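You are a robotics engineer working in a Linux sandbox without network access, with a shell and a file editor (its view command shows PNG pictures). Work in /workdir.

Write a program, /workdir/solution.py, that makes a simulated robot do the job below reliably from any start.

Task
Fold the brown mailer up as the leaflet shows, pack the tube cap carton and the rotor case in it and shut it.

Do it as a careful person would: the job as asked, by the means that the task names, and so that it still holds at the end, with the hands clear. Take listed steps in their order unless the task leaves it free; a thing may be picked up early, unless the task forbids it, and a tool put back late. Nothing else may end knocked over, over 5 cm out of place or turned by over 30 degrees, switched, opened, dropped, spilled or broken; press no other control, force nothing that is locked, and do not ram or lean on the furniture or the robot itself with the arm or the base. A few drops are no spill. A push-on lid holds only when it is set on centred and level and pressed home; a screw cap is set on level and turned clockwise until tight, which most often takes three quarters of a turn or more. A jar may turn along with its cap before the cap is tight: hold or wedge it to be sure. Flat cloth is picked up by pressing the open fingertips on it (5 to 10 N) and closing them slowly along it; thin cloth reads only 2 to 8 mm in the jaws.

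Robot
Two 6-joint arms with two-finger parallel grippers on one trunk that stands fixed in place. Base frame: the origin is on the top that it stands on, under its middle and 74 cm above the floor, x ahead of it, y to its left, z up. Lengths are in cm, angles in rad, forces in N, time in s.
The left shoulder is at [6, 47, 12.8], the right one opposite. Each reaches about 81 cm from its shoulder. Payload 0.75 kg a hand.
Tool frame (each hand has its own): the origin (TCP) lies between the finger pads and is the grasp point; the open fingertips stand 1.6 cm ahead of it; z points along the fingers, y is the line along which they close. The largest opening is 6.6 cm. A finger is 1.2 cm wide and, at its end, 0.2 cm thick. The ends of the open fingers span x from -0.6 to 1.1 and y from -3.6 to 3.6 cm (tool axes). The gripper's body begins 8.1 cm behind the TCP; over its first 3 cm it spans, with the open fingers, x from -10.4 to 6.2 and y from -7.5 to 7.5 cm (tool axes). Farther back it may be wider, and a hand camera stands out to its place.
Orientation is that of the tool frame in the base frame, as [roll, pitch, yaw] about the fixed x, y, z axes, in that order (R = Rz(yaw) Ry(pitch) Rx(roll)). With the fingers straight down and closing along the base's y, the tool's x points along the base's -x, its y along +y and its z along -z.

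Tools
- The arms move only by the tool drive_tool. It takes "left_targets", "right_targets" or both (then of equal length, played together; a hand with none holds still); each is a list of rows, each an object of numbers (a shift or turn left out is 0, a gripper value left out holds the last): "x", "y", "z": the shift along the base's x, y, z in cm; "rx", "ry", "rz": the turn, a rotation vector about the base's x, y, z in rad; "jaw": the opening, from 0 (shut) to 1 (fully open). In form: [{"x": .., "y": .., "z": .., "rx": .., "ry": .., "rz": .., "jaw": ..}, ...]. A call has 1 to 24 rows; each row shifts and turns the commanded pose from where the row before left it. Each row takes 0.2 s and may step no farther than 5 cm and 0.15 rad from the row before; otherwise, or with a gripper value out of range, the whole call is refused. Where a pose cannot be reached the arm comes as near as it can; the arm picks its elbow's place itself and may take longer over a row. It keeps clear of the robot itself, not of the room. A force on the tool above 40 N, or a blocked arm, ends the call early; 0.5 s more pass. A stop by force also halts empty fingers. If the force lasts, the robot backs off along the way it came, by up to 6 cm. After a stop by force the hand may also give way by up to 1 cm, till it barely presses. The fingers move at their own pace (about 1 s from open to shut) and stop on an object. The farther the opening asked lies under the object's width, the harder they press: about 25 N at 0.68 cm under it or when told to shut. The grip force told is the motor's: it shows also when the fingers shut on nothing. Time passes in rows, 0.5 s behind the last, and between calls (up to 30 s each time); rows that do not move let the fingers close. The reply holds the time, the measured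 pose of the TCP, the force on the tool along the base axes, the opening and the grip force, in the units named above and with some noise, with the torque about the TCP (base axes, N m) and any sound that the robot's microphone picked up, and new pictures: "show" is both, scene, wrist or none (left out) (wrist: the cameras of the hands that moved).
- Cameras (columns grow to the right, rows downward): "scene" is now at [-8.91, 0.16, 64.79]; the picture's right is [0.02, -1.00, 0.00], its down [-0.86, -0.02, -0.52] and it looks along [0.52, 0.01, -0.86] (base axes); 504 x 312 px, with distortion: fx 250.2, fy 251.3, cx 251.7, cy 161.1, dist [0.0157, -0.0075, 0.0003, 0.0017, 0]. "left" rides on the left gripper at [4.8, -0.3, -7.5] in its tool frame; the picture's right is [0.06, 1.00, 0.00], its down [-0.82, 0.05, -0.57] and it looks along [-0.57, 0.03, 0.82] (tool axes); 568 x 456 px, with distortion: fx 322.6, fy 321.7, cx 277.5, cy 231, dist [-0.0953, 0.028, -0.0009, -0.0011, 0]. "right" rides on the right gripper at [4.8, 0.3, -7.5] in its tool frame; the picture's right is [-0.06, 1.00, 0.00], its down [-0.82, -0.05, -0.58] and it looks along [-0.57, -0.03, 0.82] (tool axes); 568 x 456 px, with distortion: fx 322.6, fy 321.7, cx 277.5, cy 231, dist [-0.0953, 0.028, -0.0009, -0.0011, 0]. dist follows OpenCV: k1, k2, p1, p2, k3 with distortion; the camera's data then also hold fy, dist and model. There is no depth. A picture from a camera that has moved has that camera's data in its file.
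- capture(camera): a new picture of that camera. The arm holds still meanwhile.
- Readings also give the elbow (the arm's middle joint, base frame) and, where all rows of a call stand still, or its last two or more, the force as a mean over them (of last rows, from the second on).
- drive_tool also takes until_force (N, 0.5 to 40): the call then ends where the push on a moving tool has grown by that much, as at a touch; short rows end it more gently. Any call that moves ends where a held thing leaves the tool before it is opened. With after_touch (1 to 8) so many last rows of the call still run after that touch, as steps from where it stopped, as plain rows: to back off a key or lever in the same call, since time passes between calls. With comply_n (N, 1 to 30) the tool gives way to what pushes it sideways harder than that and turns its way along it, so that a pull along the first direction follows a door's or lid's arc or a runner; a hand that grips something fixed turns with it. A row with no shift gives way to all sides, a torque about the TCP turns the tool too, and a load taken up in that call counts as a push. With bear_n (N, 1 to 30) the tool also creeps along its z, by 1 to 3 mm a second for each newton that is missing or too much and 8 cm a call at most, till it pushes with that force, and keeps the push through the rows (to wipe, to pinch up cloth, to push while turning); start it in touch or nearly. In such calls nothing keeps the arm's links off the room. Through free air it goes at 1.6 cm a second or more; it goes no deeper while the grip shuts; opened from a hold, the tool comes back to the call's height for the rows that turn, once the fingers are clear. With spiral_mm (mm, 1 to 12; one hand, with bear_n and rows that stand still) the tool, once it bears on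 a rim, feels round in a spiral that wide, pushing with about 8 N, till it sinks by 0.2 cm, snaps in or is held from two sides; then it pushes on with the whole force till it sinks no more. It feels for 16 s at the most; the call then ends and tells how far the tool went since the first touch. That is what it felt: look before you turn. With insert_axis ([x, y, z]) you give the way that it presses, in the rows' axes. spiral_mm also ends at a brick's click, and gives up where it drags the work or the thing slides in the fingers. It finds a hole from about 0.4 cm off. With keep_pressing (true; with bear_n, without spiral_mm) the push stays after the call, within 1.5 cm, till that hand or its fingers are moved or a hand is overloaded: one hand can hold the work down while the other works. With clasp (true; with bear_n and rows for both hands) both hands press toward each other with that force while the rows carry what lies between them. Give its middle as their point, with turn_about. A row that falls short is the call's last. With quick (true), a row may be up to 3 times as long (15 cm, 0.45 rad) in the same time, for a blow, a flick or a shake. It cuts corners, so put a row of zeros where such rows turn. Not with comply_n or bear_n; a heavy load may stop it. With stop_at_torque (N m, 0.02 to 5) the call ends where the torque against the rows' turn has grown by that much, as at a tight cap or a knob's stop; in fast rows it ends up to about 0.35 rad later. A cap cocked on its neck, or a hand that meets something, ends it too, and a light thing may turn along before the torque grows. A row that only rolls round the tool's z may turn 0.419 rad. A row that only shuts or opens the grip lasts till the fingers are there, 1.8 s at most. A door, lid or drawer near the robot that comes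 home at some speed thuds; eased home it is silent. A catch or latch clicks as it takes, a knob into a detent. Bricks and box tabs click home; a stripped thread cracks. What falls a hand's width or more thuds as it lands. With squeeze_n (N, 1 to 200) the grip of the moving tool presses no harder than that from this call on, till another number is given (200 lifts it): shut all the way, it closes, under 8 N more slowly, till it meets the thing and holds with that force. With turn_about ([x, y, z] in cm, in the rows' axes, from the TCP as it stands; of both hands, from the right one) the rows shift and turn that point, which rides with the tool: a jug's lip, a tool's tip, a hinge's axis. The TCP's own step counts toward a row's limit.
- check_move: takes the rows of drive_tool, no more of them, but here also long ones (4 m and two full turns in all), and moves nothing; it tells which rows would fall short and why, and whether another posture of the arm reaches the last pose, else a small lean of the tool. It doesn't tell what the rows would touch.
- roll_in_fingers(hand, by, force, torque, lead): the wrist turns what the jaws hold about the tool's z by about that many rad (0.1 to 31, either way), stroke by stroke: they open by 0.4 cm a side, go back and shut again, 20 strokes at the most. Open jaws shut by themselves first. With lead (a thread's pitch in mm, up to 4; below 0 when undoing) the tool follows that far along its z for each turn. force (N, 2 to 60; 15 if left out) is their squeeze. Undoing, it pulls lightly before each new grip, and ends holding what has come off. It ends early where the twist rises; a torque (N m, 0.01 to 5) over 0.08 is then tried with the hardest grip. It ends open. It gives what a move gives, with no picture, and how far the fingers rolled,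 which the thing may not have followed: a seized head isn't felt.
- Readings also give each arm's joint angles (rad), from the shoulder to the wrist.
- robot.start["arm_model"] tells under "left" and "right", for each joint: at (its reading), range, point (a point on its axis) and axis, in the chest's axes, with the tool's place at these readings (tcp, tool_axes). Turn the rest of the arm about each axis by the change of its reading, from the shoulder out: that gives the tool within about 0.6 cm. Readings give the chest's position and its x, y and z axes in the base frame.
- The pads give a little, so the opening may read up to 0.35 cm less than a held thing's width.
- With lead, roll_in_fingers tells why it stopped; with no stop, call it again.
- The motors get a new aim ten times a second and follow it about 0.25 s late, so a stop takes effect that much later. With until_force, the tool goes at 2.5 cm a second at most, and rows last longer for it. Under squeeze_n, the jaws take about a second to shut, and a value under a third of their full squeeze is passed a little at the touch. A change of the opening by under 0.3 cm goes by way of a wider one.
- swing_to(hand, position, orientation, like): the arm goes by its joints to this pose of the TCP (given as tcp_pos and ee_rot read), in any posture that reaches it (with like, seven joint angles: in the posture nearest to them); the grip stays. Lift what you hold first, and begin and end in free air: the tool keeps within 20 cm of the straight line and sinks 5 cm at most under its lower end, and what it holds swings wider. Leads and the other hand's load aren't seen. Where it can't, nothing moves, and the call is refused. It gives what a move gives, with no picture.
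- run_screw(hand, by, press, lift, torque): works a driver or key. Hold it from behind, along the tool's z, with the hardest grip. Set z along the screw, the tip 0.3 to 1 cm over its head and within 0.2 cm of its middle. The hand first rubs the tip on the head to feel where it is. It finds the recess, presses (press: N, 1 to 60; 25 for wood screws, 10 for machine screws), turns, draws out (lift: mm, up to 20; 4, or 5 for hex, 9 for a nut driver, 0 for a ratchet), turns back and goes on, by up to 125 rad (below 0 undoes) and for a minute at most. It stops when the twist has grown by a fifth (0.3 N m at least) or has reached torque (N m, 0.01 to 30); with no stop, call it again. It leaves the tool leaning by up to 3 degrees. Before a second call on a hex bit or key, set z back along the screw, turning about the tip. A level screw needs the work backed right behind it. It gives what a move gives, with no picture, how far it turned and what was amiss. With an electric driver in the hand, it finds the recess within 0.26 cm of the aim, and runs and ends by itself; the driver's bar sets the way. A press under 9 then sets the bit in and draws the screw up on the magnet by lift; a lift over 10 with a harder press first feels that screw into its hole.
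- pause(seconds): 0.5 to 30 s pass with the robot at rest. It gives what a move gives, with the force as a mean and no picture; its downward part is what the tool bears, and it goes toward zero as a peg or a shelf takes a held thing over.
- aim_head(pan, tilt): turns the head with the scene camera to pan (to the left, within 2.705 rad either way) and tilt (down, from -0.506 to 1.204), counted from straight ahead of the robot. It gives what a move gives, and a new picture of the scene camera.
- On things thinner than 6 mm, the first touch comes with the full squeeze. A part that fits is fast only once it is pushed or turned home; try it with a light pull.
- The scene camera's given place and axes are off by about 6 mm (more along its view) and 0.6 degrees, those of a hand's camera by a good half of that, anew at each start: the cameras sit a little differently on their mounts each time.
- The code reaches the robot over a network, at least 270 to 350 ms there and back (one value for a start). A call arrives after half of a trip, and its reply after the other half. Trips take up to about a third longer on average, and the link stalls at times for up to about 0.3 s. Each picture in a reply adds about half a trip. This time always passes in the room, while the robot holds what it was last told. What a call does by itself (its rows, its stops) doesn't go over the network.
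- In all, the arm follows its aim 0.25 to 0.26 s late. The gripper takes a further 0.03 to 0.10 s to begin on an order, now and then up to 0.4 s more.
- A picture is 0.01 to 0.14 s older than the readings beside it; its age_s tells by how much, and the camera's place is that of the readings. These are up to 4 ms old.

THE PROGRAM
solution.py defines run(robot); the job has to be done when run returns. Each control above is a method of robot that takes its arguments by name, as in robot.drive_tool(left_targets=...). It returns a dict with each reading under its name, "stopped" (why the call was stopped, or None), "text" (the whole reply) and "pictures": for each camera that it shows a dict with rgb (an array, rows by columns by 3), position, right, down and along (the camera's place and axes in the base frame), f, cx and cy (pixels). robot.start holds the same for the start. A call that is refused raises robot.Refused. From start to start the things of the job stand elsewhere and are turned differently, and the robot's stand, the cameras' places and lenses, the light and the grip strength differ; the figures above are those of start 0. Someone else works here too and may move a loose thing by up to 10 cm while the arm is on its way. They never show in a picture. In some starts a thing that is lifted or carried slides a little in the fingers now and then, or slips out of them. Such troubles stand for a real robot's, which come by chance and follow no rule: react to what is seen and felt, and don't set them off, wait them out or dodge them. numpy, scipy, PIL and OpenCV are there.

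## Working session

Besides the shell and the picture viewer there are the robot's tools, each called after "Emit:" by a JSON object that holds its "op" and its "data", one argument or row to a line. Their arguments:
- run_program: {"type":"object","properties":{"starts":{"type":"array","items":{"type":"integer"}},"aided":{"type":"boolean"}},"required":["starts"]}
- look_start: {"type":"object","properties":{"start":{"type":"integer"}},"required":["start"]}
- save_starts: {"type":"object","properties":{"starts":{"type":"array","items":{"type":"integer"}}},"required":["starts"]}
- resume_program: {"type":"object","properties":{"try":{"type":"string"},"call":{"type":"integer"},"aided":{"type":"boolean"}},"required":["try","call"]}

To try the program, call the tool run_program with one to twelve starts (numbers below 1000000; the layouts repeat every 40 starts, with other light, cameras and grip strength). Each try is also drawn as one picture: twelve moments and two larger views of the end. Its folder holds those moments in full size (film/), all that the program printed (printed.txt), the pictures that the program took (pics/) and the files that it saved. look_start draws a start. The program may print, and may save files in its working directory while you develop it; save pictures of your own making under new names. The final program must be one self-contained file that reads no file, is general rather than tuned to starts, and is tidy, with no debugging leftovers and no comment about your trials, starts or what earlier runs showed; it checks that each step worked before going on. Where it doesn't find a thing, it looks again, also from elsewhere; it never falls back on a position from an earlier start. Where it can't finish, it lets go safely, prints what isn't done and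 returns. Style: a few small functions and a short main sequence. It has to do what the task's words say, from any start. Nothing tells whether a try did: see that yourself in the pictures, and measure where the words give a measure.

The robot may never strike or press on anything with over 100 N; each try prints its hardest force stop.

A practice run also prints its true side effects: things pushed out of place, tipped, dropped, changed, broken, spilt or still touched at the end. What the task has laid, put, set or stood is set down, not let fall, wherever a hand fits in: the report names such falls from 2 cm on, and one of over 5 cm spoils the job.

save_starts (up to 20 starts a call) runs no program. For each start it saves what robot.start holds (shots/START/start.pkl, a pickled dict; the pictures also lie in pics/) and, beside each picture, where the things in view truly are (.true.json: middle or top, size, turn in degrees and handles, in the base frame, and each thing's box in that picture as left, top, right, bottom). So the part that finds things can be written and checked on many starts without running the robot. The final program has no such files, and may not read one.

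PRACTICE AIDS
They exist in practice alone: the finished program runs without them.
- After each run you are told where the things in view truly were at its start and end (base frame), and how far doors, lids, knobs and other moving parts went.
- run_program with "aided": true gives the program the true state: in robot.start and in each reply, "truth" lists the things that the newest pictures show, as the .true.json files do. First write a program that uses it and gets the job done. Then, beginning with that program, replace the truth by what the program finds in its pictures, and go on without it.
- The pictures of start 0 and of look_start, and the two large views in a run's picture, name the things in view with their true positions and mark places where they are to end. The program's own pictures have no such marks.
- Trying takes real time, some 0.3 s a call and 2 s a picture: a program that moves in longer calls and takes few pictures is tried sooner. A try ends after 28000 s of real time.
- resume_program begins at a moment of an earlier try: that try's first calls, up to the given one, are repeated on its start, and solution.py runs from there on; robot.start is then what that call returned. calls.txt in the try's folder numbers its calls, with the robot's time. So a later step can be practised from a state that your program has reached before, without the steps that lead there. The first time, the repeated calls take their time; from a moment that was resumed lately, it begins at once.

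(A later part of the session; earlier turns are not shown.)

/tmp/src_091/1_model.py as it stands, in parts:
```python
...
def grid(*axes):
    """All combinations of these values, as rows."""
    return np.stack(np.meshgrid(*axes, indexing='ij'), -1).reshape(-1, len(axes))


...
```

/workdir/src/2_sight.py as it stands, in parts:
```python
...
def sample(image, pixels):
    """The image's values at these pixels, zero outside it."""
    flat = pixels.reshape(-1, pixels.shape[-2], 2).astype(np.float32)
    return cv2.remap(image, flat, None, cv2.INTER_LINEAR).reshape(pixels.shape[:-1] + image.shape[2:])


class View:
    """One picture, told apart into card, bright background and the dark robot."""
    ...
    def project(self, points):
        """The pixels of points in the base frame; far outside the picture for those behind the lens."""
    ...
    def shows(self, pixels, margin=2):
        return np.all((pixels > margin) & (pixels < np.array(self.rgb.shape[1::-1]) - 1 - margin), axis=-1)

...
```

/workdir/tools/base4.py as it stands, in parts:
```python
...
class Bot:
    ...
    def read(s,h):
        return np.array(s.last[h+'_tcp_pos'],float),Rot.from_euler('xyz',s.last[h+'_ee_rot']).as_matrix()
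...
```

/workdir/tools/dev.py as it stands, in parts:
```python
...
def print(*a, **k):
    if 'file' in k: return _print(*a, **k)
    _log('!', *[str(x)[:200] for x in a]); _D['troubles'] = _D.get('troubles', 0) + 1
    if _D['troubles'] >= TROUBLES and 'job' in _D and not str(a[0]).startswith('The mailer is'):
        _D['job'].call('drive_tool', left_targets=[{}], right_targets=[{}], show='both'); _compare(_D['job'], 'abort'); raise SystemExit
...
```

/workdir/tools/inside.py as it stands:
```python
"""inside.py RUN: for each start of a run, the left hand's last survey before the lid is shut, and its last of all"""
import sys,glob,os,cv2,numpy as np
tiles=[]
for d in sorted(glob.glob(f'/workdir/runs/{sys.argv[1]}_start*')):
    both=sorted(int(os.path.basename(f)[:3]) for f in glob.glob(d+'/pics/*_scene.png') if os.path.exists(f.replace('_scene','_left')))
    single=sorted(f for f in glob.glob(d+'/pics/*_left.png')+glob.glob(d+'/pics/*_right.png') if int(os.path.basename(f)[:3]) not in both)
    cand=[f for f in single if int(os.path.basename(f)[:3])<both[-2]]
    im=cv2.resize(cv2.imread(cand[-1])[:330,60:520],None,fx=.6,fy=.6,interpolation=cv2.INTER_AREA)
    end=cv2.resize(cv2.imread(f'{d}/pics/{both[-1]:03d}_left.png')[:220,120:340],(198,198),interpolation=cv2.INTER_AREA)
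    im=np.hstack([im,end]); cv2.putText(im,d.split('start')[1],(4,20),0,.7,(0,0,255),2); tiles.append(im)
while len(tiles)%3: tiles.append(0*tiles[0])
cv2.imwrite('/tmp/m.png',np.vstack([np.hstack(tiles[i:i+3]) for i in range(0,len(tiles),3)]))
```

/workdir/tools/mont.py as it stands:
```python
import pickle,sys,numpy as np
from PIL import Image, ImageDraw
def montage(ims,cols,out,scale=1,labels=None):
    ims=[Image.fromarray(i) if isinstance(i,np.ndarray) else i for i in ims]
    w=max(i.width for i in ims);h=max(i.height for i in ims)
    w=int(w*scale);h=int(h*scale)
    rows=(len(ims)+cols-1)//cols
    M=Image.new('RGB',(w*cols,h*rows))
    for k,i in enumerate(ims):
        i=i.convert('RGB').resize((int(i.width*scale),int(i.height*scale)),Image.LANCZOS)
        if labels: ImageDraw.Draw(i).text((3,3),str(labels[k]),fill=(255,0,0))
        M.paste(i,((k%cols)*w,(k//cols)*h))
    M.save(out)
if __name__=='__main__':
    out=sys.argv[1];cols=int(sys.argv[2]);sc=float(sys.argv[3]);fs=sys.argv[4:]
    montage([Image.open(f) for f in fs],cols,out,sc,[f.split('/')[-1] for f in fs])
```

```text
truly, at the start (base frame, cm): brown mailer middle [22.5, 2.6, 0.2], turned 73.0 degrees; tube cap carton middle [23.4, 34.4, 0.9], turned 103.0 degrees; brown mailer inside top [22.1, 2.7, 0.3], turned 73.0 degrees; rotor case middle [7.4, -25.8, 0.9], turned -158.0 degrees; brown mailer left front ear middle [27.1, -9.5, 0.2], turned to -0.0 degrees (shut 90.0, open 0.0); brown mailer front wall middle [30.2, 0.2, 0.2], turned to 0.0 degrees (shut 90.0, open 0.0); brown mailer right inner wall middle [27.7, 19.6, 0.2], turned to -0.0 degrees (shut 90.0, open 0.0); brown mailer right wall top middle [26.7, 16.5, 0.2], turned to -0.0 degrees (shut 90.0, open 0.0); brown mailer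 right front ear middle [33.1, 10.0, 0.2], turned to -0.0 degrees (shut 90.0, open 0.0); brown mailer left outer wall middle [19.2, -8.2, 0.2], turned to -0.0 degrees (shut 90.0, open 0.0); brown mailer right outer wall middle [25.8, 13.4, 0.2], turned to -0.0 degrees (shut 90.0, open 0.0); brown mailer left wall top middle [18.2, -11.4, 0.2], turned to -0.0 degrees (shut 90.0, open 0.0); brown mailer left inner wall middle [17.3, -14.4, 0.2], turned to -0.0 degrees (shut 90.0, open 0.0); brown mailer right back ear middle [17.9, 14.7, 0.2], turned to 0.0 degrees (shut 90.0, open 0.0); brown mailer left back ear middle [11.9, -4.9, 0.2], turned to 0.0 degrees (shut 90.0, open 0.0); brown mailer back wall middle [14.7, 5.0, 0.2], turned to -0.0 degrees (shut 90.0, open 0.0)
truly, at the end (base frame, cm): brown mailer right wall top middle [25.6, 8.6, 6.0], turned to 94.4 degrees (shut 90.0, open 0.0); brown mailer left wall top middle [24.8, -7.4, 6.1], turned to 88.1 degrees (shut 90.0, open 0.0); brown mailer right outer wall middle [25.6, 9.0, 3.1], turned to 89.5 degrees (shut 90.0, open 0.0); brown mailer right lid wing middle [25.4, 7.9, 3.7], turned to 89.2 degrees (shut 90.0, open 0.0); brown mailer right inner wall middle [25.6, 8.3, 3.1], turned to 84.9 degrees (shut 90.0, open 0.0); brown mailer left outer wall middle [24.8, -7.7, 3.1], turned to 89.5 degrees (shut 90.0, open 0.0); brown mailer left inner wall middle [24.9, -7.0, 3.2], turned to 91.2 degrees (shut 90.0, open 0.0); brown mailer left lid wing middle [24.7, -6.5, 3.7], turned to 91.9 degrees (shut 90.0, open 0.0); brown mailer lid middle [25.1, 0.6, 5.8], turned to 92.2 degrees (shut 90.0, open 0.0); brown mailer front wall middle [30.4, 0.4, 3.1], turned to 90.1 degrees (shut 90.0, open 0.0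); brown mailer tuck flap middle [30.1, 0.4, 3.0], turned to 87.2 degrees (shut 90.0, open 0.0); brown mailer back wall middle [20.1, 0.9, 3.1], turned to 90.4 degrees (shut 90.0, open 0.0)
truly, parts that move: brown mailer left front ear turns from 90 (shut) to 0 (open) degrees: -0 at the start, -0.3 to 143.1 on the way, 89.4 at the end; brown mailer front wall turns from 90 (shut) to 0 (open) degrees: 0 at the start, 0 to 124.4 on the way, 90.1 at the end; brown mailer right inner wall turns from 90 (shut) to 0 (open) degrees: -0 at the start, -0 to 107.6 on the way, 84.9 at the end; brown mailer right wall top turns from 90 (shut) to 0 (open) degrees: -0 at the start, -0.8 to 98.2 on the way, 94.4 at the end; brown mailer right front ear turns from 90 (shut) to 0 (open) degrees: -0 at the start, -1.9 to 139.5 on the way, 89.5 at the end; brown mailer left outer wall turns from 90 (shut) to 0 (open) degrees: -0 at the start, -2.2 to 90.4 on the way, 89.5 at the end; brown mailer right outer wall turns from 90 (shut) to 0 (open) degrees: -0 at the start, -0.2 to 90.5 on the way, 89.5 at the end; brown mailer left wall top turns from 90 (shut) to 0 (open) degrees: -0 at the start, -1.7 to 98.5 on the way, 88.1 at the end
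The mailer is folded, packed and shut.

start 151: the program ran to its end; ended at 992 s after 313 calls; force stops 0; side effects: none; picture: runs/098_start151/film.png
truly, at the start (base frame, cm): brown mailer middle [18.3, -8.9, 0.2], turned 93.0 degrees; tube cap carton middle [22.1, 30.8, 0.9], turned -49.0 degrees; brown mailer inside top [17.9, -9.0, 0.3], turned 93.0 degrees; rotor case middle [6.7, -29.5, 0.9], turned 159.0 degrees; brown mailer right front ear middle [25.6, 1.8, 0.2], turned to -0.0 degrees (shut 90.0, open 0.0); brown mailer left front ear middle [26.8, -18.7, 0.2], turned to -0.0 degrees (shut 90.0, open 0.0); brown mailer right wall top middle [17.4, 5.6, 0.2], turned to -0.0 degrees (shut 90.0, open 0.0); brown mailer right outer wall middle [17.6, 2.4, 0.2], turned to -0.0 degrees (shut 90.0, open 0.0); brown mailer right inner wall middle [17.2, 8.8, 0.2], turned to -0.0 degrees (shut 90.0, open 0.0); brown mailer left inner wall middle [19.3, -26.7, 0.2], turned to -0.0 degrees (shut 90.0, open 0.0); brown mailer left wall top middle [19.1, -23.5, 0.2], turned to -0.0 degrees (shut 90.0, open 0.0); brown mailer left outer wall middle [18.9, -20.2, 0.2], turned to -0.0 degrees (shut 90.0, open 0.0); brown mailer front wall middle [26.3, -8.4, 0.2], turned to 0.0 degrees (shut 90.0, open 0.0); brown mailer right back ear middle [9.7, 0.8, 0.2], turned to 0.0 degrees (shut 90.0, open 0.0); brown mailer left back ear middle [10.9, -19.6, 0.2], turned to 0.0 degrees (shut 90.0, open 0.0); brown mailer back wall middle [10.2, -9.4, 0.2], turned to -0.0 degrees (shut 90.0, open 0.0)
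truly, at the end (base frame, cm): brown mailer right wall top middle [26.5, 8.0, 6.0], turned to 94.7 degrees (shut 90.0, open 0.0); brown mailer left wall top middle [25.0, -8.0, 6.1], turned to 84.4 degrees (shut 90.0, open 0.0); brown mailer right outer wall middle [26.5, 8.3, 3.1], turned to 89.6 degrees (shut 90.0, open 0.0); brown mailer left outer wall middle [25.0, -8.3, 3.1], turned to 89.5 degrees (shut 90.0, open 0.0); brown mailer right lid wing middle [26.3, 7.2, 3.7], turned to 89.1 degrees (shut 90.0, open 0.0); brown mailer right inner wall middle [26.5, 7.6, 3.1], turned to 84.5 degrees (shut 90.0, open 0.0); brown mailer left inner wall middle [25.1, -7.6, 3.3], turned to 94.8 degrees (shut 90.0, open 0.0); brown mailer left lid wing middle [25.0, -7.1, 3.7], turned to 91.6 degrees (shut 90.0, open 0.0); brown mailer lid middle [25.7, 0.0, 5.8], turned to 91.3 degrees (shut 90.0, open 0.0); brown mailer front wall middle [30.9, -0.5, 3.1], turned to 89.1 degrees (shut 90.0, open 0.0); brown mailer tuck flap middle [30.6, -0.4, 3.0], turned to 88.3 degrees (shut 90.0, open 0.0); brown mailer back wall middle [20.7, 0.5, 3.1], turned to 91.3 degrees (shut 90.0, open 0.0)
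truly, parts that move: brown mailer right front ear turns from 90 (shut) to 0 (open) degrees: -0 at the start, -0.9 to 144.5 on the way, 89.5 at the end; brown mailer left front ear turns from 90 (shut) to 0 (open) degrees: -0 at the start, -0.1 to 144.3 on the way, 89.4 at the end; brown mailer right wall top turns from 90 (shut) to 0 (open) degrees: -0 at the start, -2.1 to 99.3 on the way, 94.7 at the end; brown mailer right outer wall turns from 90 (shut) to 0 (open) degrees: -0 at the start, -0.2 to 90.4 on the way, 89.6 at the end; brown mailer right inner wall turns from 90 (shut) to 0 (open) degrees: -0 at the start, -0 to 107.9 on the way, 84.5 at the end; brown mailer left inner wall turns from 90 (shut) to 0 (open) degrees: -0 at the start, -0 to 110.3 on the way, 94.8 at the end; brown mailer left wall top turns from 90 (shut) to 0 (open) degrees: -0 at the start, -1 to 97.8 on the way, 84.4 at the end; brown mailer left outer wall turns from 90 (shut) to 0 (open) degrees: -0 at the start, -1.2 to 90.4 on the way, 89.5 at the end
The mailer is folded, packed and shut.

start 152: the program ran to its end; ended at 995 s after 328 calls; force stops 0; side effects: none; picture: runs/098_start152/film.png
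truly, at the start (base frame, cm): brown mailer middle [16.1, 1.9, 0.2], turned 64.0 degrees; tube cap carton middle [17.7, 32.0, 0.9], turned 79.0 degrees; brown mailer inside top [15.8, 2.1, 0.3], turned 64.0 degrees; rotor case middle [20.7, -35.1, 0.9], turned -106.0 degrees; brown mailer left front ear middle [18.8, -10.8, 0.2], turned to -0.0 degrees (shut 90.0, open 0.0); brown mailer front wall middle [23.4, -1.6, 0.2], turned to 0.0 degrees (shut 90.0, open 0.0); brown mailer right front ear middle [27.7, 7.7, 0.2], turned to -0.0 degrees (shut 90.0, open 0.0); brown mailer right inner wall middle [23.9, 17.9, 0.2], turned to -0.0 degrees (shut 90.0, open 0.0); brown mailer right wall top middle [22.5, 15.1, 0.2], turned to -0.0 degrees (shut 90.0, open 0.0); brown mailer right outer wall middle [21.1, 12.1, 0.2], turned to -0.0 degrees (shut 90.0, open 0.0); brown mailer left outer wall middle [11.2, -8.2, 0.2], turned to -0.0 degrees (shut 90.0, open 0.0); brown mailer left wall top middle [9.8, -11.2, 0.2], turned to -0.0 degrees (shut 90.0, open 0.0); brown mailer left inner wall middle [8.4, -14.1, 0.2], turned to -0.0 degrees (shut 90.0, open 0.0); brown mailer right back ear middle [13.4, 14.6, 0.2], turned to 0.0 degrees (shut 90.0, open 0.0); brown mailer left back ear middle [4.5, -3.8, 0.2], turned to 0.0 degrees (shut 90.0, open 0.0); brown mailer back wall middle [8.8, 5.5, 0.2], turned to -0.0 degrees (shut 90.0, open 0.0)
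truly, at the end (base frame, cm): brown mailer left wall top middle [26.1, -8.2, 6.1], turned to 80.6 degrees (shut 90.0, open 0.0); brown mailer right wall top middle [26.5, 7.9, 6.0], turned to 95.0 degrees (shut 90.0, open 0.0); brown mailer left outer wall middle [26.1, -8.5, 3.1], turned to 89.6 degrees (shut 90.0, open 0.0); brown mailer right outer wall middle [26.5, 8.2, 3.1], turned to 89.5 degrees (shut 90.0, open 0.0); brown mailer left lid wing middle [26.0, -7.4, 3.7], turned to 89.0 degrees (shut 90.0, open 0.0); brown mailer left inner wall middle [26.1, -7.8, 3.3], turned to 98.6 degrees (shut 90.0, open 0.0); brown mailer right lid wing middle [26.4, 7.0, 3.7], turned to 91.6 degrees (shut 90.0, open 0.0); brown mailer right inner wall middle [26.5, 7.5, 3.1], turned to 84.3 degrees (shut 90.0, open 0.0); brown mailer lid middle [26.3, -0.2, 5.8], turned to 91.4 degrees (shut 90.0, open 0.0); brown mailer front wall middle [31.5, -0.3, 3.1], turned to 89.1 degrees (shut 90.0, open 0.0); brown mailer tuck flap middle [31.2, -0.3, 3.0], turned to 88.2 degrees (shut 90.0, open 0.0); brown mailer back wall middle [21.2, 0.0, 3.1], turned to 91.2 degrees (shut 90.0, open 0.0)
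truly, parts that move: brown mailer left front ear turns from 90 (shut) to 0 (open) degrees: -0 at the start, -0.2 to 144 on the way, 89.4 at the end; brown mailer front wall turns from 90 (shut) to 0 (open) degrees: 0 at the start, 0 to 124 on the way, 89.1 at the end; brown mailer right front ear turns from 90 (shut) to 0 (open) degrees: -0 at the start, -1.7 to 145.4 on the way, 89.5 at the end; brown mailer right inner wall turns from 90 (shut) to 0 (open) degrees: -0 at the start, -0 to 99.3 on the way, 84.3 at the end; brown mailer right wall top turns from 90 (shut) to 0 (open) degrees: -0 at the start, -2.4 to 99.7 on the way, 95 at the end; brown mailer right outer wall turns from 90 (shut) to 0 (open) degrees: -0 at the start, -0.2 to 90.4 on the way, 89.5 at the end; brown mailer left outer wall turns from 90 (shut) to 0 (open) degrees: -0 at the start, -3.5 to 90.4 on the way, 89.6 at the end; brown mailer left wall top turns from 90 (shut) to 0 (open) degrees: -0 at the start, -2.4 to 89.3 on the way, 80.6 at the end
pack (case): the right hand missed its grip.
The mailer is folded, packed and shut.
```

```bash
cd /workdir; python3 tools/inside.py 098; ls runs/098_start146/pics/*.png | xargs -n1 basename | sed 's/.png//; s/_left/L/; s/_right/R/; s/_scene/S/' | head -75 | tr '\n' ' '; head -40 runs/098_start146/calls.txt | tr '\n' ';'
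```

```text
000L 000R 000S 001S 005L 005R 005S 006L 006R 006S 007L 007R 007S 008L 008R 008S 009L 009R 009S 010L 010R 010S 011L 011R 011S 014L 014R 014S 015L 015R 015S 016R 026R 027L 027R 027S 028L 031R 040L 040R 040S 041L 041R 041S 042L 045R 053L 053R 053S 054L 065L 065R 065S 066L 066R 066S 067R 085L 085R 085S 086L 086R 086S 087R 096L 096R 096S 097L 097R 097S 098R 107L 107R 107S 108L 1 1.4 s aim_head;2 4.1 s swing_to;3 6.6 s swing_to;4 9.3 s drive_tool;5 14.6 s drive_tool;6 17.4 s drive_tool;7 22.5 s drive_tool;8 27.7 s drive_tool;9 32.2 s drive_tool;10 38.0 s drive_tool;11 45.7 s drive_tool;12 48.4 s drive_tool;13 50.8 s drive_tool;14 56.8 s drive_tool;15 59.5 s drive_tool;16 61.6 s drive_tool;17 63.2 s drive_tool;18 65.3 s drive_tool;19 67.9 s drive_tool;20 69.8 s drive_tool;21 72.9 s drive_tool;22 77.2 s drive_tool;23 80.5 s drive_tool;24 83.2 s drive_tool;25 85.5 s drive_tool;26 88.2 s drive_tool;27 89.5 s drive_tool;28 92.0 s drive_tool;29 94.5 s drive_tool;30 96.3 s swing_to;31 97.8 s swing_to;32 100.3 s drive_tool;33 104.1 s drive_tool;34 107.4 s drive_tool;35 110.1 s drive_tool;36 112.4 s drive_tool;37 115.1 s drive_tool;38 117.6 s drive_tool;39 119.1 s drive_tool;40 121.6 s drive_tool;
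```

View /tmp/m.png

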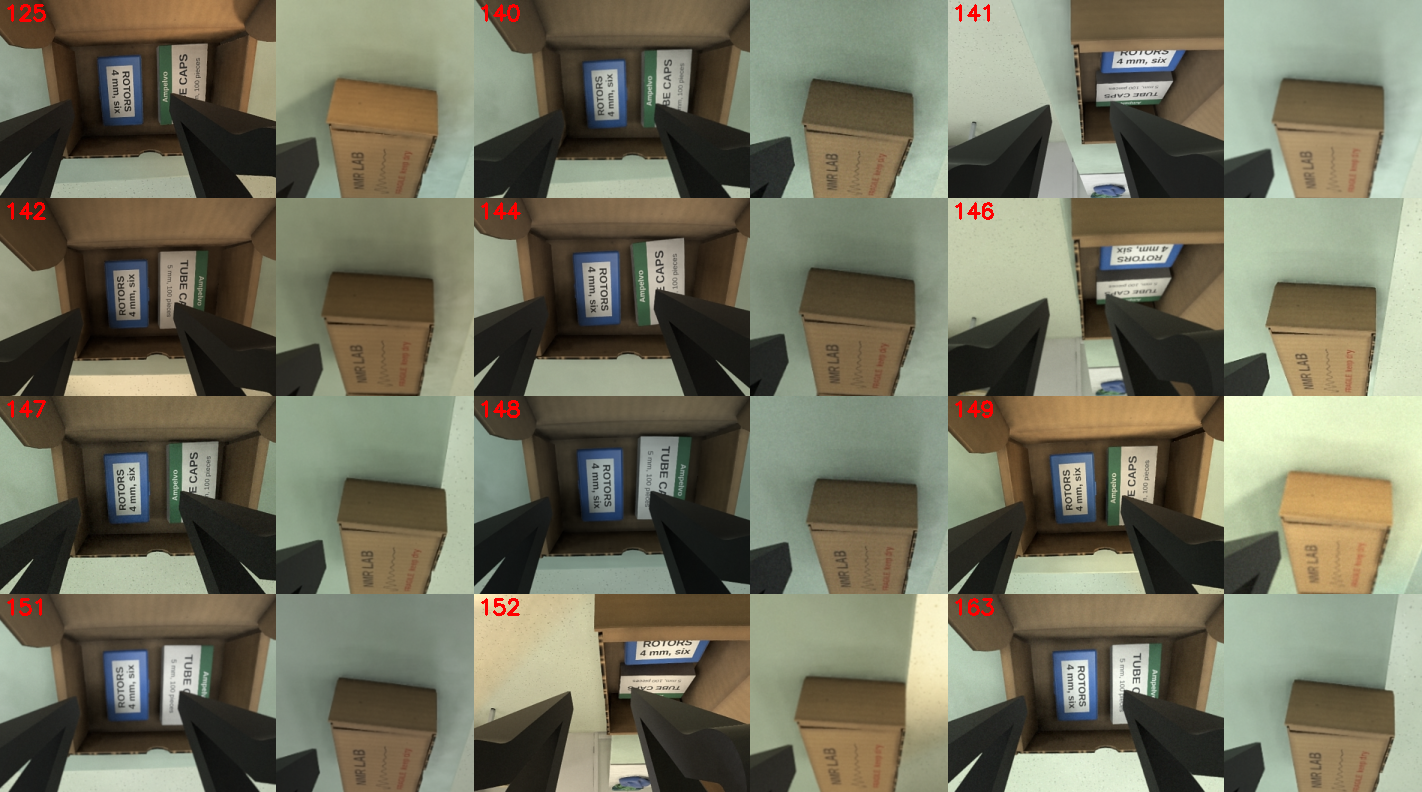

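Emit:
{"op": "save_starts", "data": {
  "starts": [165,166,167,168,169,170,171,172,173,174,175,176,177,179,180,181,182,183,184,186]
}}

```text
shots/165: start.pkl, pics/000_scene.true.json, pics/000_right.true.json, pics/000_left.true.json
shots/166: start.pkl, pics/000_scene.true.json, pics/000_right.true.json, pics/000_left.true.json
shots/167: start.pkl, pics/000_scene.true.json, pics/000_right.true.json, pics/000_left.true.json
shots/168: start.pkl, pics/000_scene.true.json, pics/000_right.true.json, pics/000_left.true.json
shots/169: start.pkl, pics/000_scene.true.json, pics/000_right.true.json, pics/000_left.true.json
shots/170: start.pkl, pics/000_scene.true.json, pics/000_right.true.json, pics/000_left.true.json
shots/171: start.pkl, pics/000_scene.true.json, pics/000_right.true.json, pics/000_left.true.json
shots/172: start.pkl, pics/000_scene.true.json, pics/000_right.true.json, pics/000_left.true.json
shots/173: start.pkl, pics/000_scene.true.json, pics/000_right.true.json, pics/000_left.true.json
shots/174: start.pkl, pics/000_scene.true.json, pics/000_right.true.json, pics/000_left.true.json
shots/175: start.pkl, pics/000_scene.true.json, pics/000_right.true.json, pics/000_left.true.json
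shots/176: start.pkl, pics/000_scene.true.json, pics/000_right.true.json, pics/000_left.true.json
shots/177: start.pkl, pics/000_scene.true.json, pics/000_right.true.json, pics/000_left.true.json
shots/179: start.pkl, pics/000_scene.true.json, pics/000_right.true.json, pics/000_left.true.json
shots/180: start.pkl, pics/000_scene.true.json, pics/000_right.true.json, pics/000_left.true.json
shots/181: start.pkl, pics/000_scene.true.json, pics/000_right.true.json, pics/000_left.true.json
shots/182: start.pkl, pics/000_scene.true.json, pics/000_right.true.json, pics/000_left.true.json
shots/183: start.pkl, pics/000_scene.true.json, pics/000_right.true.json, pics/000_left.true.json
shots/184: start.pkl, pics/000_scene.true.json, pics/000_right.true.json, pics/000_left.true.json
shots/186: start.pkl, pics/000_scene.true.json, pics/000_right.true.json, pics/000_left.true.json
```

Emit:
{"op": "save_starts", "data": {
  "starts": [153,154,157,158,159,162,187,188,189,190,191,192,193,194,195,196,197,198,199,205]
}}

```text
shots/153: start.pkl, pics/000_scene.true.json, pics/000_right.true.json, pics/000_left.true.json
shots/154: start.pkl, pics/000_scene.true.json, pics/000_right.true.json, pics/000_left.true.json
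shots/157: start.pkl, pics/000_scene.true.json, pics/000_right.true.json, pics/000_left.true.json
shots/158: start.pkl, pics/000_scene.true.json, pics/000_right.true.json, pics/000_left.true.json
shots/159: start.pkl, pics/000_scene.true.json, pics/000_right.true.json, pics/000_left.true.json
shots/162: start.pkl, pics/000_scene.true.json, pics/000_right.true.json, pics/000_left.true.json
shots/187: start.pkl, pics/000_scene.true.json, pics/000_right.true.json, pics/000_left.true.json
shots/188: start.pkl, pics/000_scene.true.json, pics/000_right.true.json, pics/000_left.true.json
shots/189: start.pkl, pics/000_scene.true.json, pics/000_right.true.json, pics/000_left.true.json
shots/190: start.pkl, pics/000_scene.true.json, pics/000_right.true.json, pics/000_left.true.json
shots/191: start.pkl, pics/000_scene.true.json, pics/000_right.true.json, pics/000_left.true.json
shots/192: start.pkl, pics/000_scene.true.json, pics/000_right.true.json, pics/000_left.true.json
shots/193: start.pkl, pics/000_scene.true.json, pics/000_right.true.json, pics/000_left.true.json
shots/194: start.pkl, pics/000_scene.true.json, pics/000_right.true.json, pics/000_left.true.json
shots/195: start.pkl, pics/000_scene.true.json, pics/000_right.true.json, pics/000_left.true.json
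shots/196: start.pkl, pics/000_scene.true.json, pics/000_right.true.json, pics/000_left.true.json
shots/197: start.pkl, pics/000_scene.true.json, pics/000_right.true.json, pics/000_left.true.json
shots/198: start.pkl, pics/000_scene.true.json, pics/000_right.true.json, pics/000_left.true.json
shots/199: start.pkl, pics/000_scene.true.json, pics/000_right.true.json, pics/000_left.true.json
shots/205: start.pkl, pics/000_scene.true.json, pics/000_right.true.json, pics/000_left.true.json
```

```bash
cd /workdir; cat > /tmp/screen.py <<'EOF'
exec(open('/workdir/tools/rebuild.py').read())
out=[]
for S in [125,117,126,103,112,160,143,122,127,153,154,157,158,159,162,205]+[s for s in range(165,200) if s not in(178,185)]:
    r=pickle.load(open(f'/workdir/shots/{S}/start.pkl','rb')); v=View('scene',r,np.zeros(30),{})
    px=v.project(grid(np.arange(5,32),np.arange(-32,33),[0])); ok=v.shows(px)&(sample(v.light,px)>.45)
    t=sample(v.tint,px)[ok]; t=t[(t[:,0]-.46*t[:,1]<.03)&(t[:,1]<.33)&(t[:,1]>-.15)]
    out.append((round(float(np.percentile(t[:,1],90)-np.percentile(t[:,1],10)),2),S,S%40,round(float(v.rgb.mean()))))
print(*sorted(out)[::-1],sep=' ')
EOF
python3 /tmp/screen.py
```

```text
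(0.21, 125, 5, 124) (0.18, 112, 32, 122) (0.16, 103, 23, 129) (0.15, 126, 6, 128) (0.14, 160, 0, 137) (0.14, 117, 37, 111) (0.12, 192, 32, 46) (0.1, 166, 6, 121) (0.09, 143, 23, 121) (0.08, 182, 22, 132) (0.05, 186, 26, 137) (0.04, 187, 27, 109) (0.04, 175, 15, 141) (0.04, 174, 14, 120) (0.04, 172, 12, 117) (0.03, 198, 38, 125) (0.03, 197, 37, 151) (0.03, 195, 35, 116) (0.03, 194, 34, 119) (0.03, 193, 33, 139) (0.03, 191, 31, 117) (0.03, 190, 30, 118) (0.03, 189, 29, 144) (0.03, 184, 24, 121) (0.03, 181, 21, 137) (0.03, 180, 20, 135) (0.03, 179, 19, 139) (0.03, 177, 17, 119) (0.03, 173, 13, 127) (0.03, 171, 11, 143) (0.03, 170, 10, 114) (0.03, 169, 9, 100) (0.03, 157, 37, 126) (0.03, 154, 34, 99) (0.03, 153, 33, 136) (0.02, 205, 5, 135) (0.02, 199, 39, 108) (0.02, 196, 36, 173) (0.02, 188, 28, 115) (0.02, 183, 23, 128) (0.02, 176, 16, 117) (0.02, 168, 8, 114) (0.02, 167, 7, 127) (0.02, 165, 5, 126) (0.02, 162, 2, 109) (0.02, 159, 39, 110) (0.02, 158, 38, 138) (0.02, 127, 7, 115) (0.02, 122, 2, 129)
```

```bash
cd /workdir; python3 tools/mont.py /tmp/m.png 3 0.7 $(for s in 192 196; do for c in scene left right; do echo shots/$s/pics/000_$c.png; done; done) shots/166/pics/000_scene.png shots/182/pics/000_scene.png shots/154/pics/000_scene.png
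```

```text
(no output)
```

View /tmp/m.png

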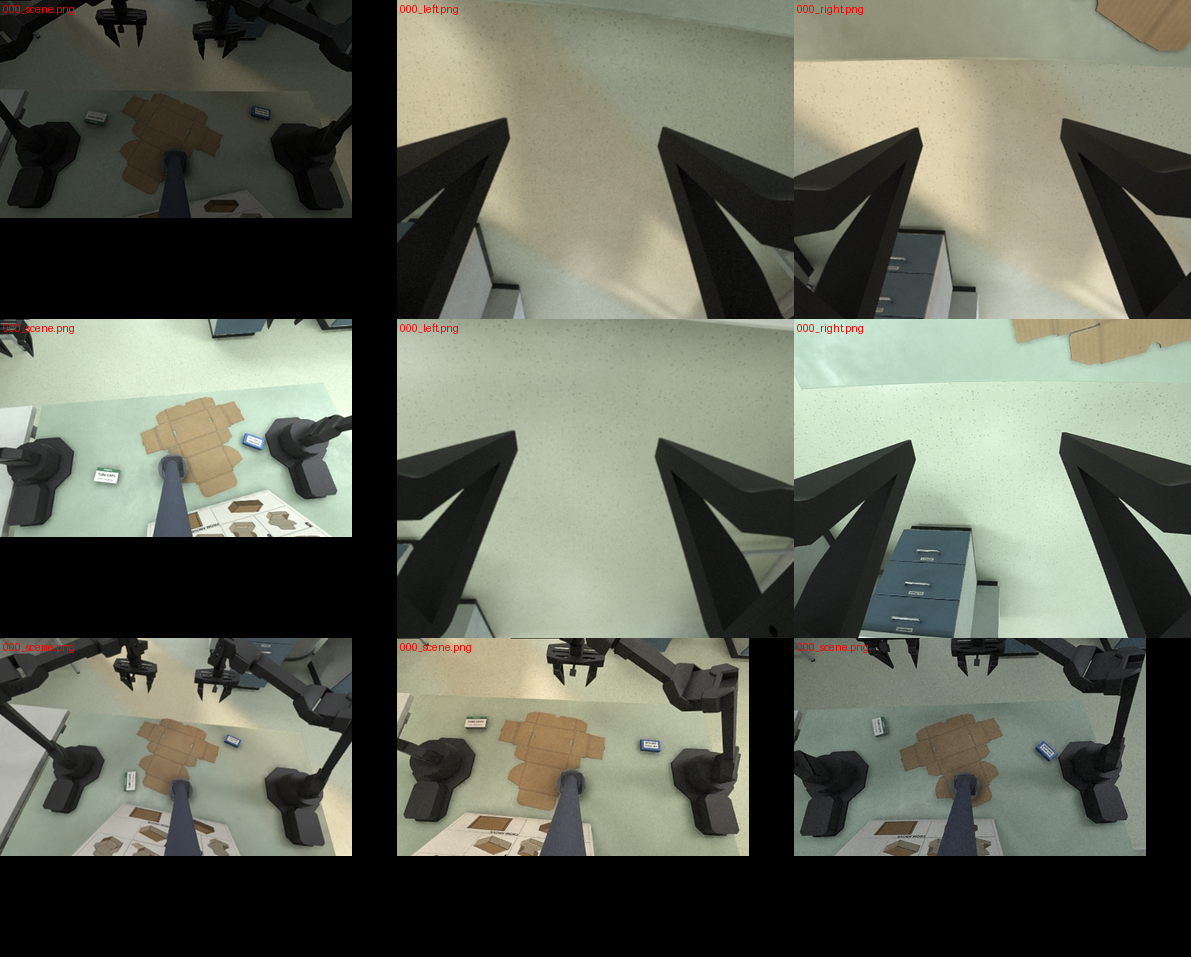

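Emit:
{"op": "run_program", "data": {
  "starts": [192,196,166,182,186,153,154,157,158,159,175,174]
}}

```text
start 192: the program ran to its end; ended at 1027 s after 337 calls; force stops 0; side effects: none; picture: runs/101_start192/film.png
truly, at the start (base frame, cm): brown mailer middle [16.1, 1.9, 0.2], turned 64.0 degrees; tube cap carton middle [17.7, 32.0, 0.9], turned 79.0 degrees; brown mailer inside top [15.8, 2.1, 0.3], turned 64.0 degrees; rotor case middle [20.7, -35.1, 0.9], turned -106.0 degrees; brown mailer right front ear middle [27.7, 7.7, 0.2], turned to -0.0 degrees (shut 90.0, open 0.0); brown mailer left front ear middle [18.8, -10.8, 0.2], turned to -0.0 degrees (shut 90.0, open 0.0); brown mailer right inner wall middle [23.9, 17.9, 0.2], turned to -0.0 degrees (shut 90.0, open 0.0); brown mailer front wall middle [23.4, -1.6, 0.2], turned to 0.0 degrees (shut 90.0, open 0.0); brown mailer right wall top middle [22.5, 15.1, 0.2], turned to -0.0 degrees (shut 90.0, open 0.0); brown mailer right outer wall middle [21.1, 12.1, 0.2], turned to -0.0 degrees (shut 90.0, open 0.0); brown mailer left outer wall middle [11.2, -8.2, 0.2], turned to -0.0 degrees (shut 90.0, open 0.0); brown mailer left wall top middle [9.8, -11.2, 0.2], turned to -0.0 degrees (shut 90.0, open 0.0); brown mailer left inner wall middle [8.4, -14.1, 0.2], turned to -0.0 degrees (shut 90.0, open 0.0); brown mailer right back ear middle [13.4, 14.6, 0.2], turned to 0.0 degrees (shut 90.0, open 0.0); brown mailer left back ear middle [4.5, -3.8, 0.2], turned to 0.0 degrees (shut 90.0, open 0.0); brown mailer back wall middle [8.8, 5.5, 0.2], turned to -0.0 degrees (shut 90.0, open 0.0)
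truly, at the end (base frame, cm): brown mailer left wall top middle [27.6, -8.7, 6.1], turned to 82.9 degrees (shut 90.0, open 0.0); brown mailer right wall top middle [28.1, 7.3, 6.0], turned to 94.1 degrees (shut 90.0, open 0.0); brown mailer left outer wall middle [27.6, -9.1, 3.1], turned to 89.6 degrees (shut 90.0, open 0.0); brown mailer left inner wall middle [27.6, -8.4, 3.3], turned to 96.3 degrees (shut 90.0, open 0.0); brown mailer left lid wing middle [27.5, -7.9, 3.7], turned to 91.5 degrees (shut 90.0, open 0.0); brown mailer right outer wall middle [28.1, 7.6, 3.1], turned to 89.5 degrees (shut 90.0, open 0.0); brown mailer right lid wing middle [27.9, 6.5, 3.7], turned to 89.0 degrees (shut 90.0, open 0.0); brown mailer right inner wall middle [28.1, 6.9, 3.1], turned to 85.2 degrees (shut 90.0, open 0.0); brown mailer lid middle [27.8, -0.7, 5.8], turned to 91.7 degrees (shut 90.0, open 0.0); brown mailer front wall middle [33.0, -0.9, 3.1], turned to 89.5 degrees (shut 90.0, open 0.0); brown mailer back wall middle [22.8, -0.6, 3.1], turned to 91.0 degrees (shut 90.0, open 0.0)
truly, parts that move: brown mailer right front ear turns from 90 (shut) to 0 (open) degrees: -0 at the start, -0.3 to 145.5 on the way, 90 at the end; brown mailer left front ear turns from 90 (shut) to 0 (open) degrees: -0 at the start, -0.9 to 143.5 on the way, 89.4 at the end; brown mailer right inner wall turns from 90 (shut) to 0 (open) degrees: -0 at the start, -0 to 108.2 on the way, 85.2 at the end; brown mailer front wall turns from 90 (shut) to 0 (open) degrees: 0 at the start, 0 to 124.2 on the way, 89.5 at the end; brown mailer right wall top turns from 90 (shut) to 0 (open) degrees: -0 at the start, -0.6 to 99.4 on the way, 94.1 at the end; brown mailer right outer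 wall turns from 90 (shut) to 0 (open) degrees: -0 at the start, -0.2 to 90.5 on the way, 89.5 at the end; brown mailer left outer wall turns from 90 (shut) to 0 (open) degrees: -0 at the start, -4.2 to 90.4 on the way, 89.6 at the end; brown mailer left wall top turns from 90 (shut) to 0 (open) degrees: -0 at the start, -1.2 to 98 on the way, 82.9 at the end
shut_lid (right): it did not take.
The mailer is folded, packed and shut.

start 196: the program ran to its end; ended at 1069 s after 344 calls; force stops 0; side effects: none; picture: runs/101_start196/film.png
truly, at the start (base frame, cm): brown mailer middle [16.3, -9.4, 0.2], turned 105.0 degrees; tube cap carton middle [0.0, 23.3, 0.9], turned -101.0 degrees; brown mailer inside top [15.9, -9.5, 0.3], turned 105.0 degrees; rotor case middle [7.6, -31.3, 0.9], turned 63.0 degrees; brown mailer left inner wall middle [21.0, -26.6, 0.2], turned to -0.0 degrees (shut 90.0, open 0.0); brown mailer left wall top middle [20.2, -23.5, 0.2], turned to -0.0 degrees (shut 90.0, open 0.0); brown mailer left front ear middle [26.7, -17.2, 0.2], turned to -0.0 degrees (shut 90.0, open 0.0); brown mailer left outer wall middle [19.3, -20.3, 0.2], turned to -0.0 degrees (shut 90.0, open 0.0); brown mailer left back ear middle [11.3, -21.4, 0.2], turned to 0.0 degrees (shut 90.0, open 0.0); brown mailer front wall middle [24.1, -7.3, 0.2], turned to 0.0 degrees (shut 90.0, open 0.0); brown mailer left lid wing middle [3.3, -22.7, 0.2], turned to 0.0 degrees (shut 90.0, open 0.0); brown mailer back wall middle [8.5, -11.5, 0.2], turned to -0.0 degrees (shut 90.0, open 0.0)
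truly, at the end (base frame, cm): brown mailer right wall top middle [25.8, 8.4, 6.0], turned to 95.0 degrees (shut 90.0, open 0.0); brown mailer left wall top middle [26.4, -7.6, 6.1], turned to 89.0 degrees (shut 90.0, open 0.0); brown mailer right outer wall middle [25.8, 8.8, 3.1], turned to 89.5 degrees (shut 90.0, open 0.0); brown mailer left outer wall middle [26.4, -7.9, 3.1], turned to 89.5 degrees (shut 90.0, open 0.0); brown mailer right lid wing middle [25.8, 7.6, 3.7], turned to 90.6 degrees (shut 90.0, open 0.0); brown mailer left lid wing middle [26.2, -6.8, 3.7], turned to 90.3 degrees (shut 90.0, open 0.0); brown mailer left inner wall middle [26.4, -7.2, 3.2], turned to 90.3 degrees (shut 90.0, open 0.0); brown mailer right inner wall middle [25.8, 8.0, 3.1], turned to 84.3 degrees (shut 90.0, open 0.0); brown mailer lid middle [26.1, 0.4, 5.8], turned to 91.4 degrees (shut 90.0, open 0.0); brown mailer front wall middle [31.3, 0.6, 3.1], turned to 89.0 degrees (shut 90.0, open 0.0); brown mailer tuck flap middle [31.0, 0.6, 3.0], turned to 88.1 degrees (shut 90.0, open 0.0); brown mailer back wall middle [21.0, 0.2, 3.1], turned to 91.2 degrees (shut 90.0, open 0.0)
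truly, parts that move: brown mailer left inner wall turns from 90 (shut) to 0 (open) degrees: -0 at the start, -0 to 109.2 on the way, 90.3 at the end; brown mailer left wall top turns from 90 (shut) to 0 (open) degrees: -0 at the start, -1.6 to 95.7 on the way, 89 at the end; brown mailer left front ear turns from 90 (shut) to 0 (open) degrees: -0 at the start, -0.1 to 143.2 on the way, 89.4 at the end; brown mailer left outer wall turns from 90 (shut) to 0 (open) degrees: -0 at the start, -1.5 to 90.4 on the way, 89.5 at the end; brown mailer left back ear turns from 90 (shut) to 0 (open) degrees: 0 at the start, -4.2 to 143.8 on the way, 89.4 at the end; brown mailer front wall turns from 90 (shut) to 0 (open) degrees: 0 at the start, 0 to 123.6 on the way, 89 at the end; brown mailer left lid wing turns from 90 (shut) to 0 (open) degrees: 0 at the start, -0.2 to 171.1 on the way, 90.3 at the end; brown mailer back wall turns from 90 (shut) to 0 (open) degrees: -0 at the start, -0.1 to 91.3 on the way, 91.2 at the end
crease_inner_wall (right): it did not take.
The mailer is folded, packed and shut.

start 166: the program ran to its end; ended at 1012 s after 324 calls; force stops 0; side effects: none; picture: runs/101_start166/film.png
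truly, at the start (base frame, cm): brown mailer middle [24.6, 4.0, 0.2], turned 75.0 degrees; tube cap carton middle [1.7, 22.1, 0.9], turned 12.0 degrees; brown mailer inside top [24.2, 4.1, 0.3], turned 75.0 degrees; rotor case middle [27.3, -23.2, 0.9], turned -112.0 degrees; brown mailer left front ear middle [29.6, -8.0, 0.2], turned to -0.0 degrees (shut 90.0, open 0.0); brown mailer right inner wall middle [29.3, 21.2, 0.2], turned to -0.0 degrees (shut 90.0, open 0.0); brown mailer right wall top middle [28.5, 18.1, 0.2], turned to -0.0 degrees (shut 90.0, open 0.0); brown mailer right front ear middle [35.0, 11.8, 0.2], turned to -0.0 degrees (shut 90.0, open 0.0); brown mailer front wall middle [32.4, 1.9, 0.2], turned to 0.0 degrees (shut 90.0, open 0.0); brown mailer right outer wall middle [27.6, 14.9, 0.2], turned to -0.0 degrees (shut 90.0, open 0.0); brown mailer left outer wall middle [21.6, -6.9, 0.2], turned to -0.0 degrees (shut 90.0, open 0.0); brown mailer left wall top middle [20.8, -10.1, 0.2], turned to -0.0 degrees (shut 90.0, open 0.0); brown mailer left inner wall middle [19.9, -13.1, 0.2], turned to -0.0 degrees (shut 90.0, open 0.0); brown mailer right back ear middle [19.6, 16.0, 0.2], turned to 0.0 degrees (shut 90.0, open 0.0); brown mailer left back ear middle [14.2, -3.8, 0.2], turned to 0.0 degrees (shut 90.0, open 0.0); brown mailer back wall middle [16.8, 6.2, 0.2], turned to -0.0 degrees (shut 90.0, open 0.0)
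truly, at the end (base frame, cm): brown mailer right wall top middle [26.1, 8.2, 6.0], turned to 94.8 degrees (shut 90.0, open 0.0); brown mailer left wall top middle [25.4, -7.8, 6.1], turned to 89.0 degrees (shut 90.0, open 0.0); brown mailer right outer wall middle [26.1, 8.6, 3.1], turned to 89.6 degrees (shut 90.0, open 0.0); brown mailer left outer wall middle [25.4, -8.1, 3.1], turned to 89.5 degrees (shut 90.0, open 0.0); brown mailer right lid wing middle [26.0, 7.4, 3.7], turned to 91.3 degrees (shut 90.0, open 0.0); brown mailer right inner wall middle [26.1, 7.8, 3.1], turned to 84.5 degrees (shut 90.0, open 0.0); brown mailer left inner wall middle [25.4, -7.4, 3.2], turned to 90.3 degrees (shut 90.0, open 0.0); brown mailer left lid wing middle [25.3, -6.9, 3.7], turned to 92.9 degrees (shut 90.0, open 0.0); brown mailer lid middle [25.7, 0.2, 5.8], turned to 91.4 degrees (shut 90.0, open 0.0); brown mailer front wall middle [30.9, 0.0, 3.1], turned to 89.2 degrees (shut 90.0, open 0.0); brown mailer tuck flap middle [30.6, 0.0, 3.0], turned to 88.1 degrees (shut 90.0, open 0.0); brown mailer back wall middle [20.7, 0.5, 3.1], turned to 91.2 degrees (shut 90.0, open 0.0)
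truly, parts that move: brown mailer left front ear turns from 90 (shut) to 0 (open) degrees: -0 at the start, -1 to 147.2 on the way, 89.4 at the end; brown mailer right inner wall turns from 90 (shut) to 0 (open) degrees: -0 at the start, -0 to 103.4 on the way, 84.5 at the end; brown mailer right wall top turns from 90 (shut) to 0 (open) degrees: -0 at the start, -1.1 to 98.9 on the way, 94.8 at the end; brown mailer right front ear turns from 90 (shut) to 0 (open) degrees: -0 at the start, -0.9 to 145.1 on the way, 90 at the end; brown mailer front wall turns from 90 (shut) to 0 (open) degrees: 0 at the start, 0 to 123.8 on the way, 89.2 at the end; brown mailer right outer wall turns from 90 (shut) to 0 (open) degrees: -0 at the start, -0.2 to 90.5 on the way, 89.6 at the end; brown mailer left outer wall turns from 90 (shut) to 0 (open) degrees: -0 at the start, -0.4 to 90.4 on the way, 89.5 at the end; brown mailer left wall top turns from 90 (shut) to 0 (open) degrees: -0 at the start, -2.5 to 97.7 on the way, 89 at the end
The mailer is folded, packed and shut.

start 182: the program ran to its end; ended at 1074 s after 342 calls; force stops 0; side effects: none; picture: runs/101_start182/film.png
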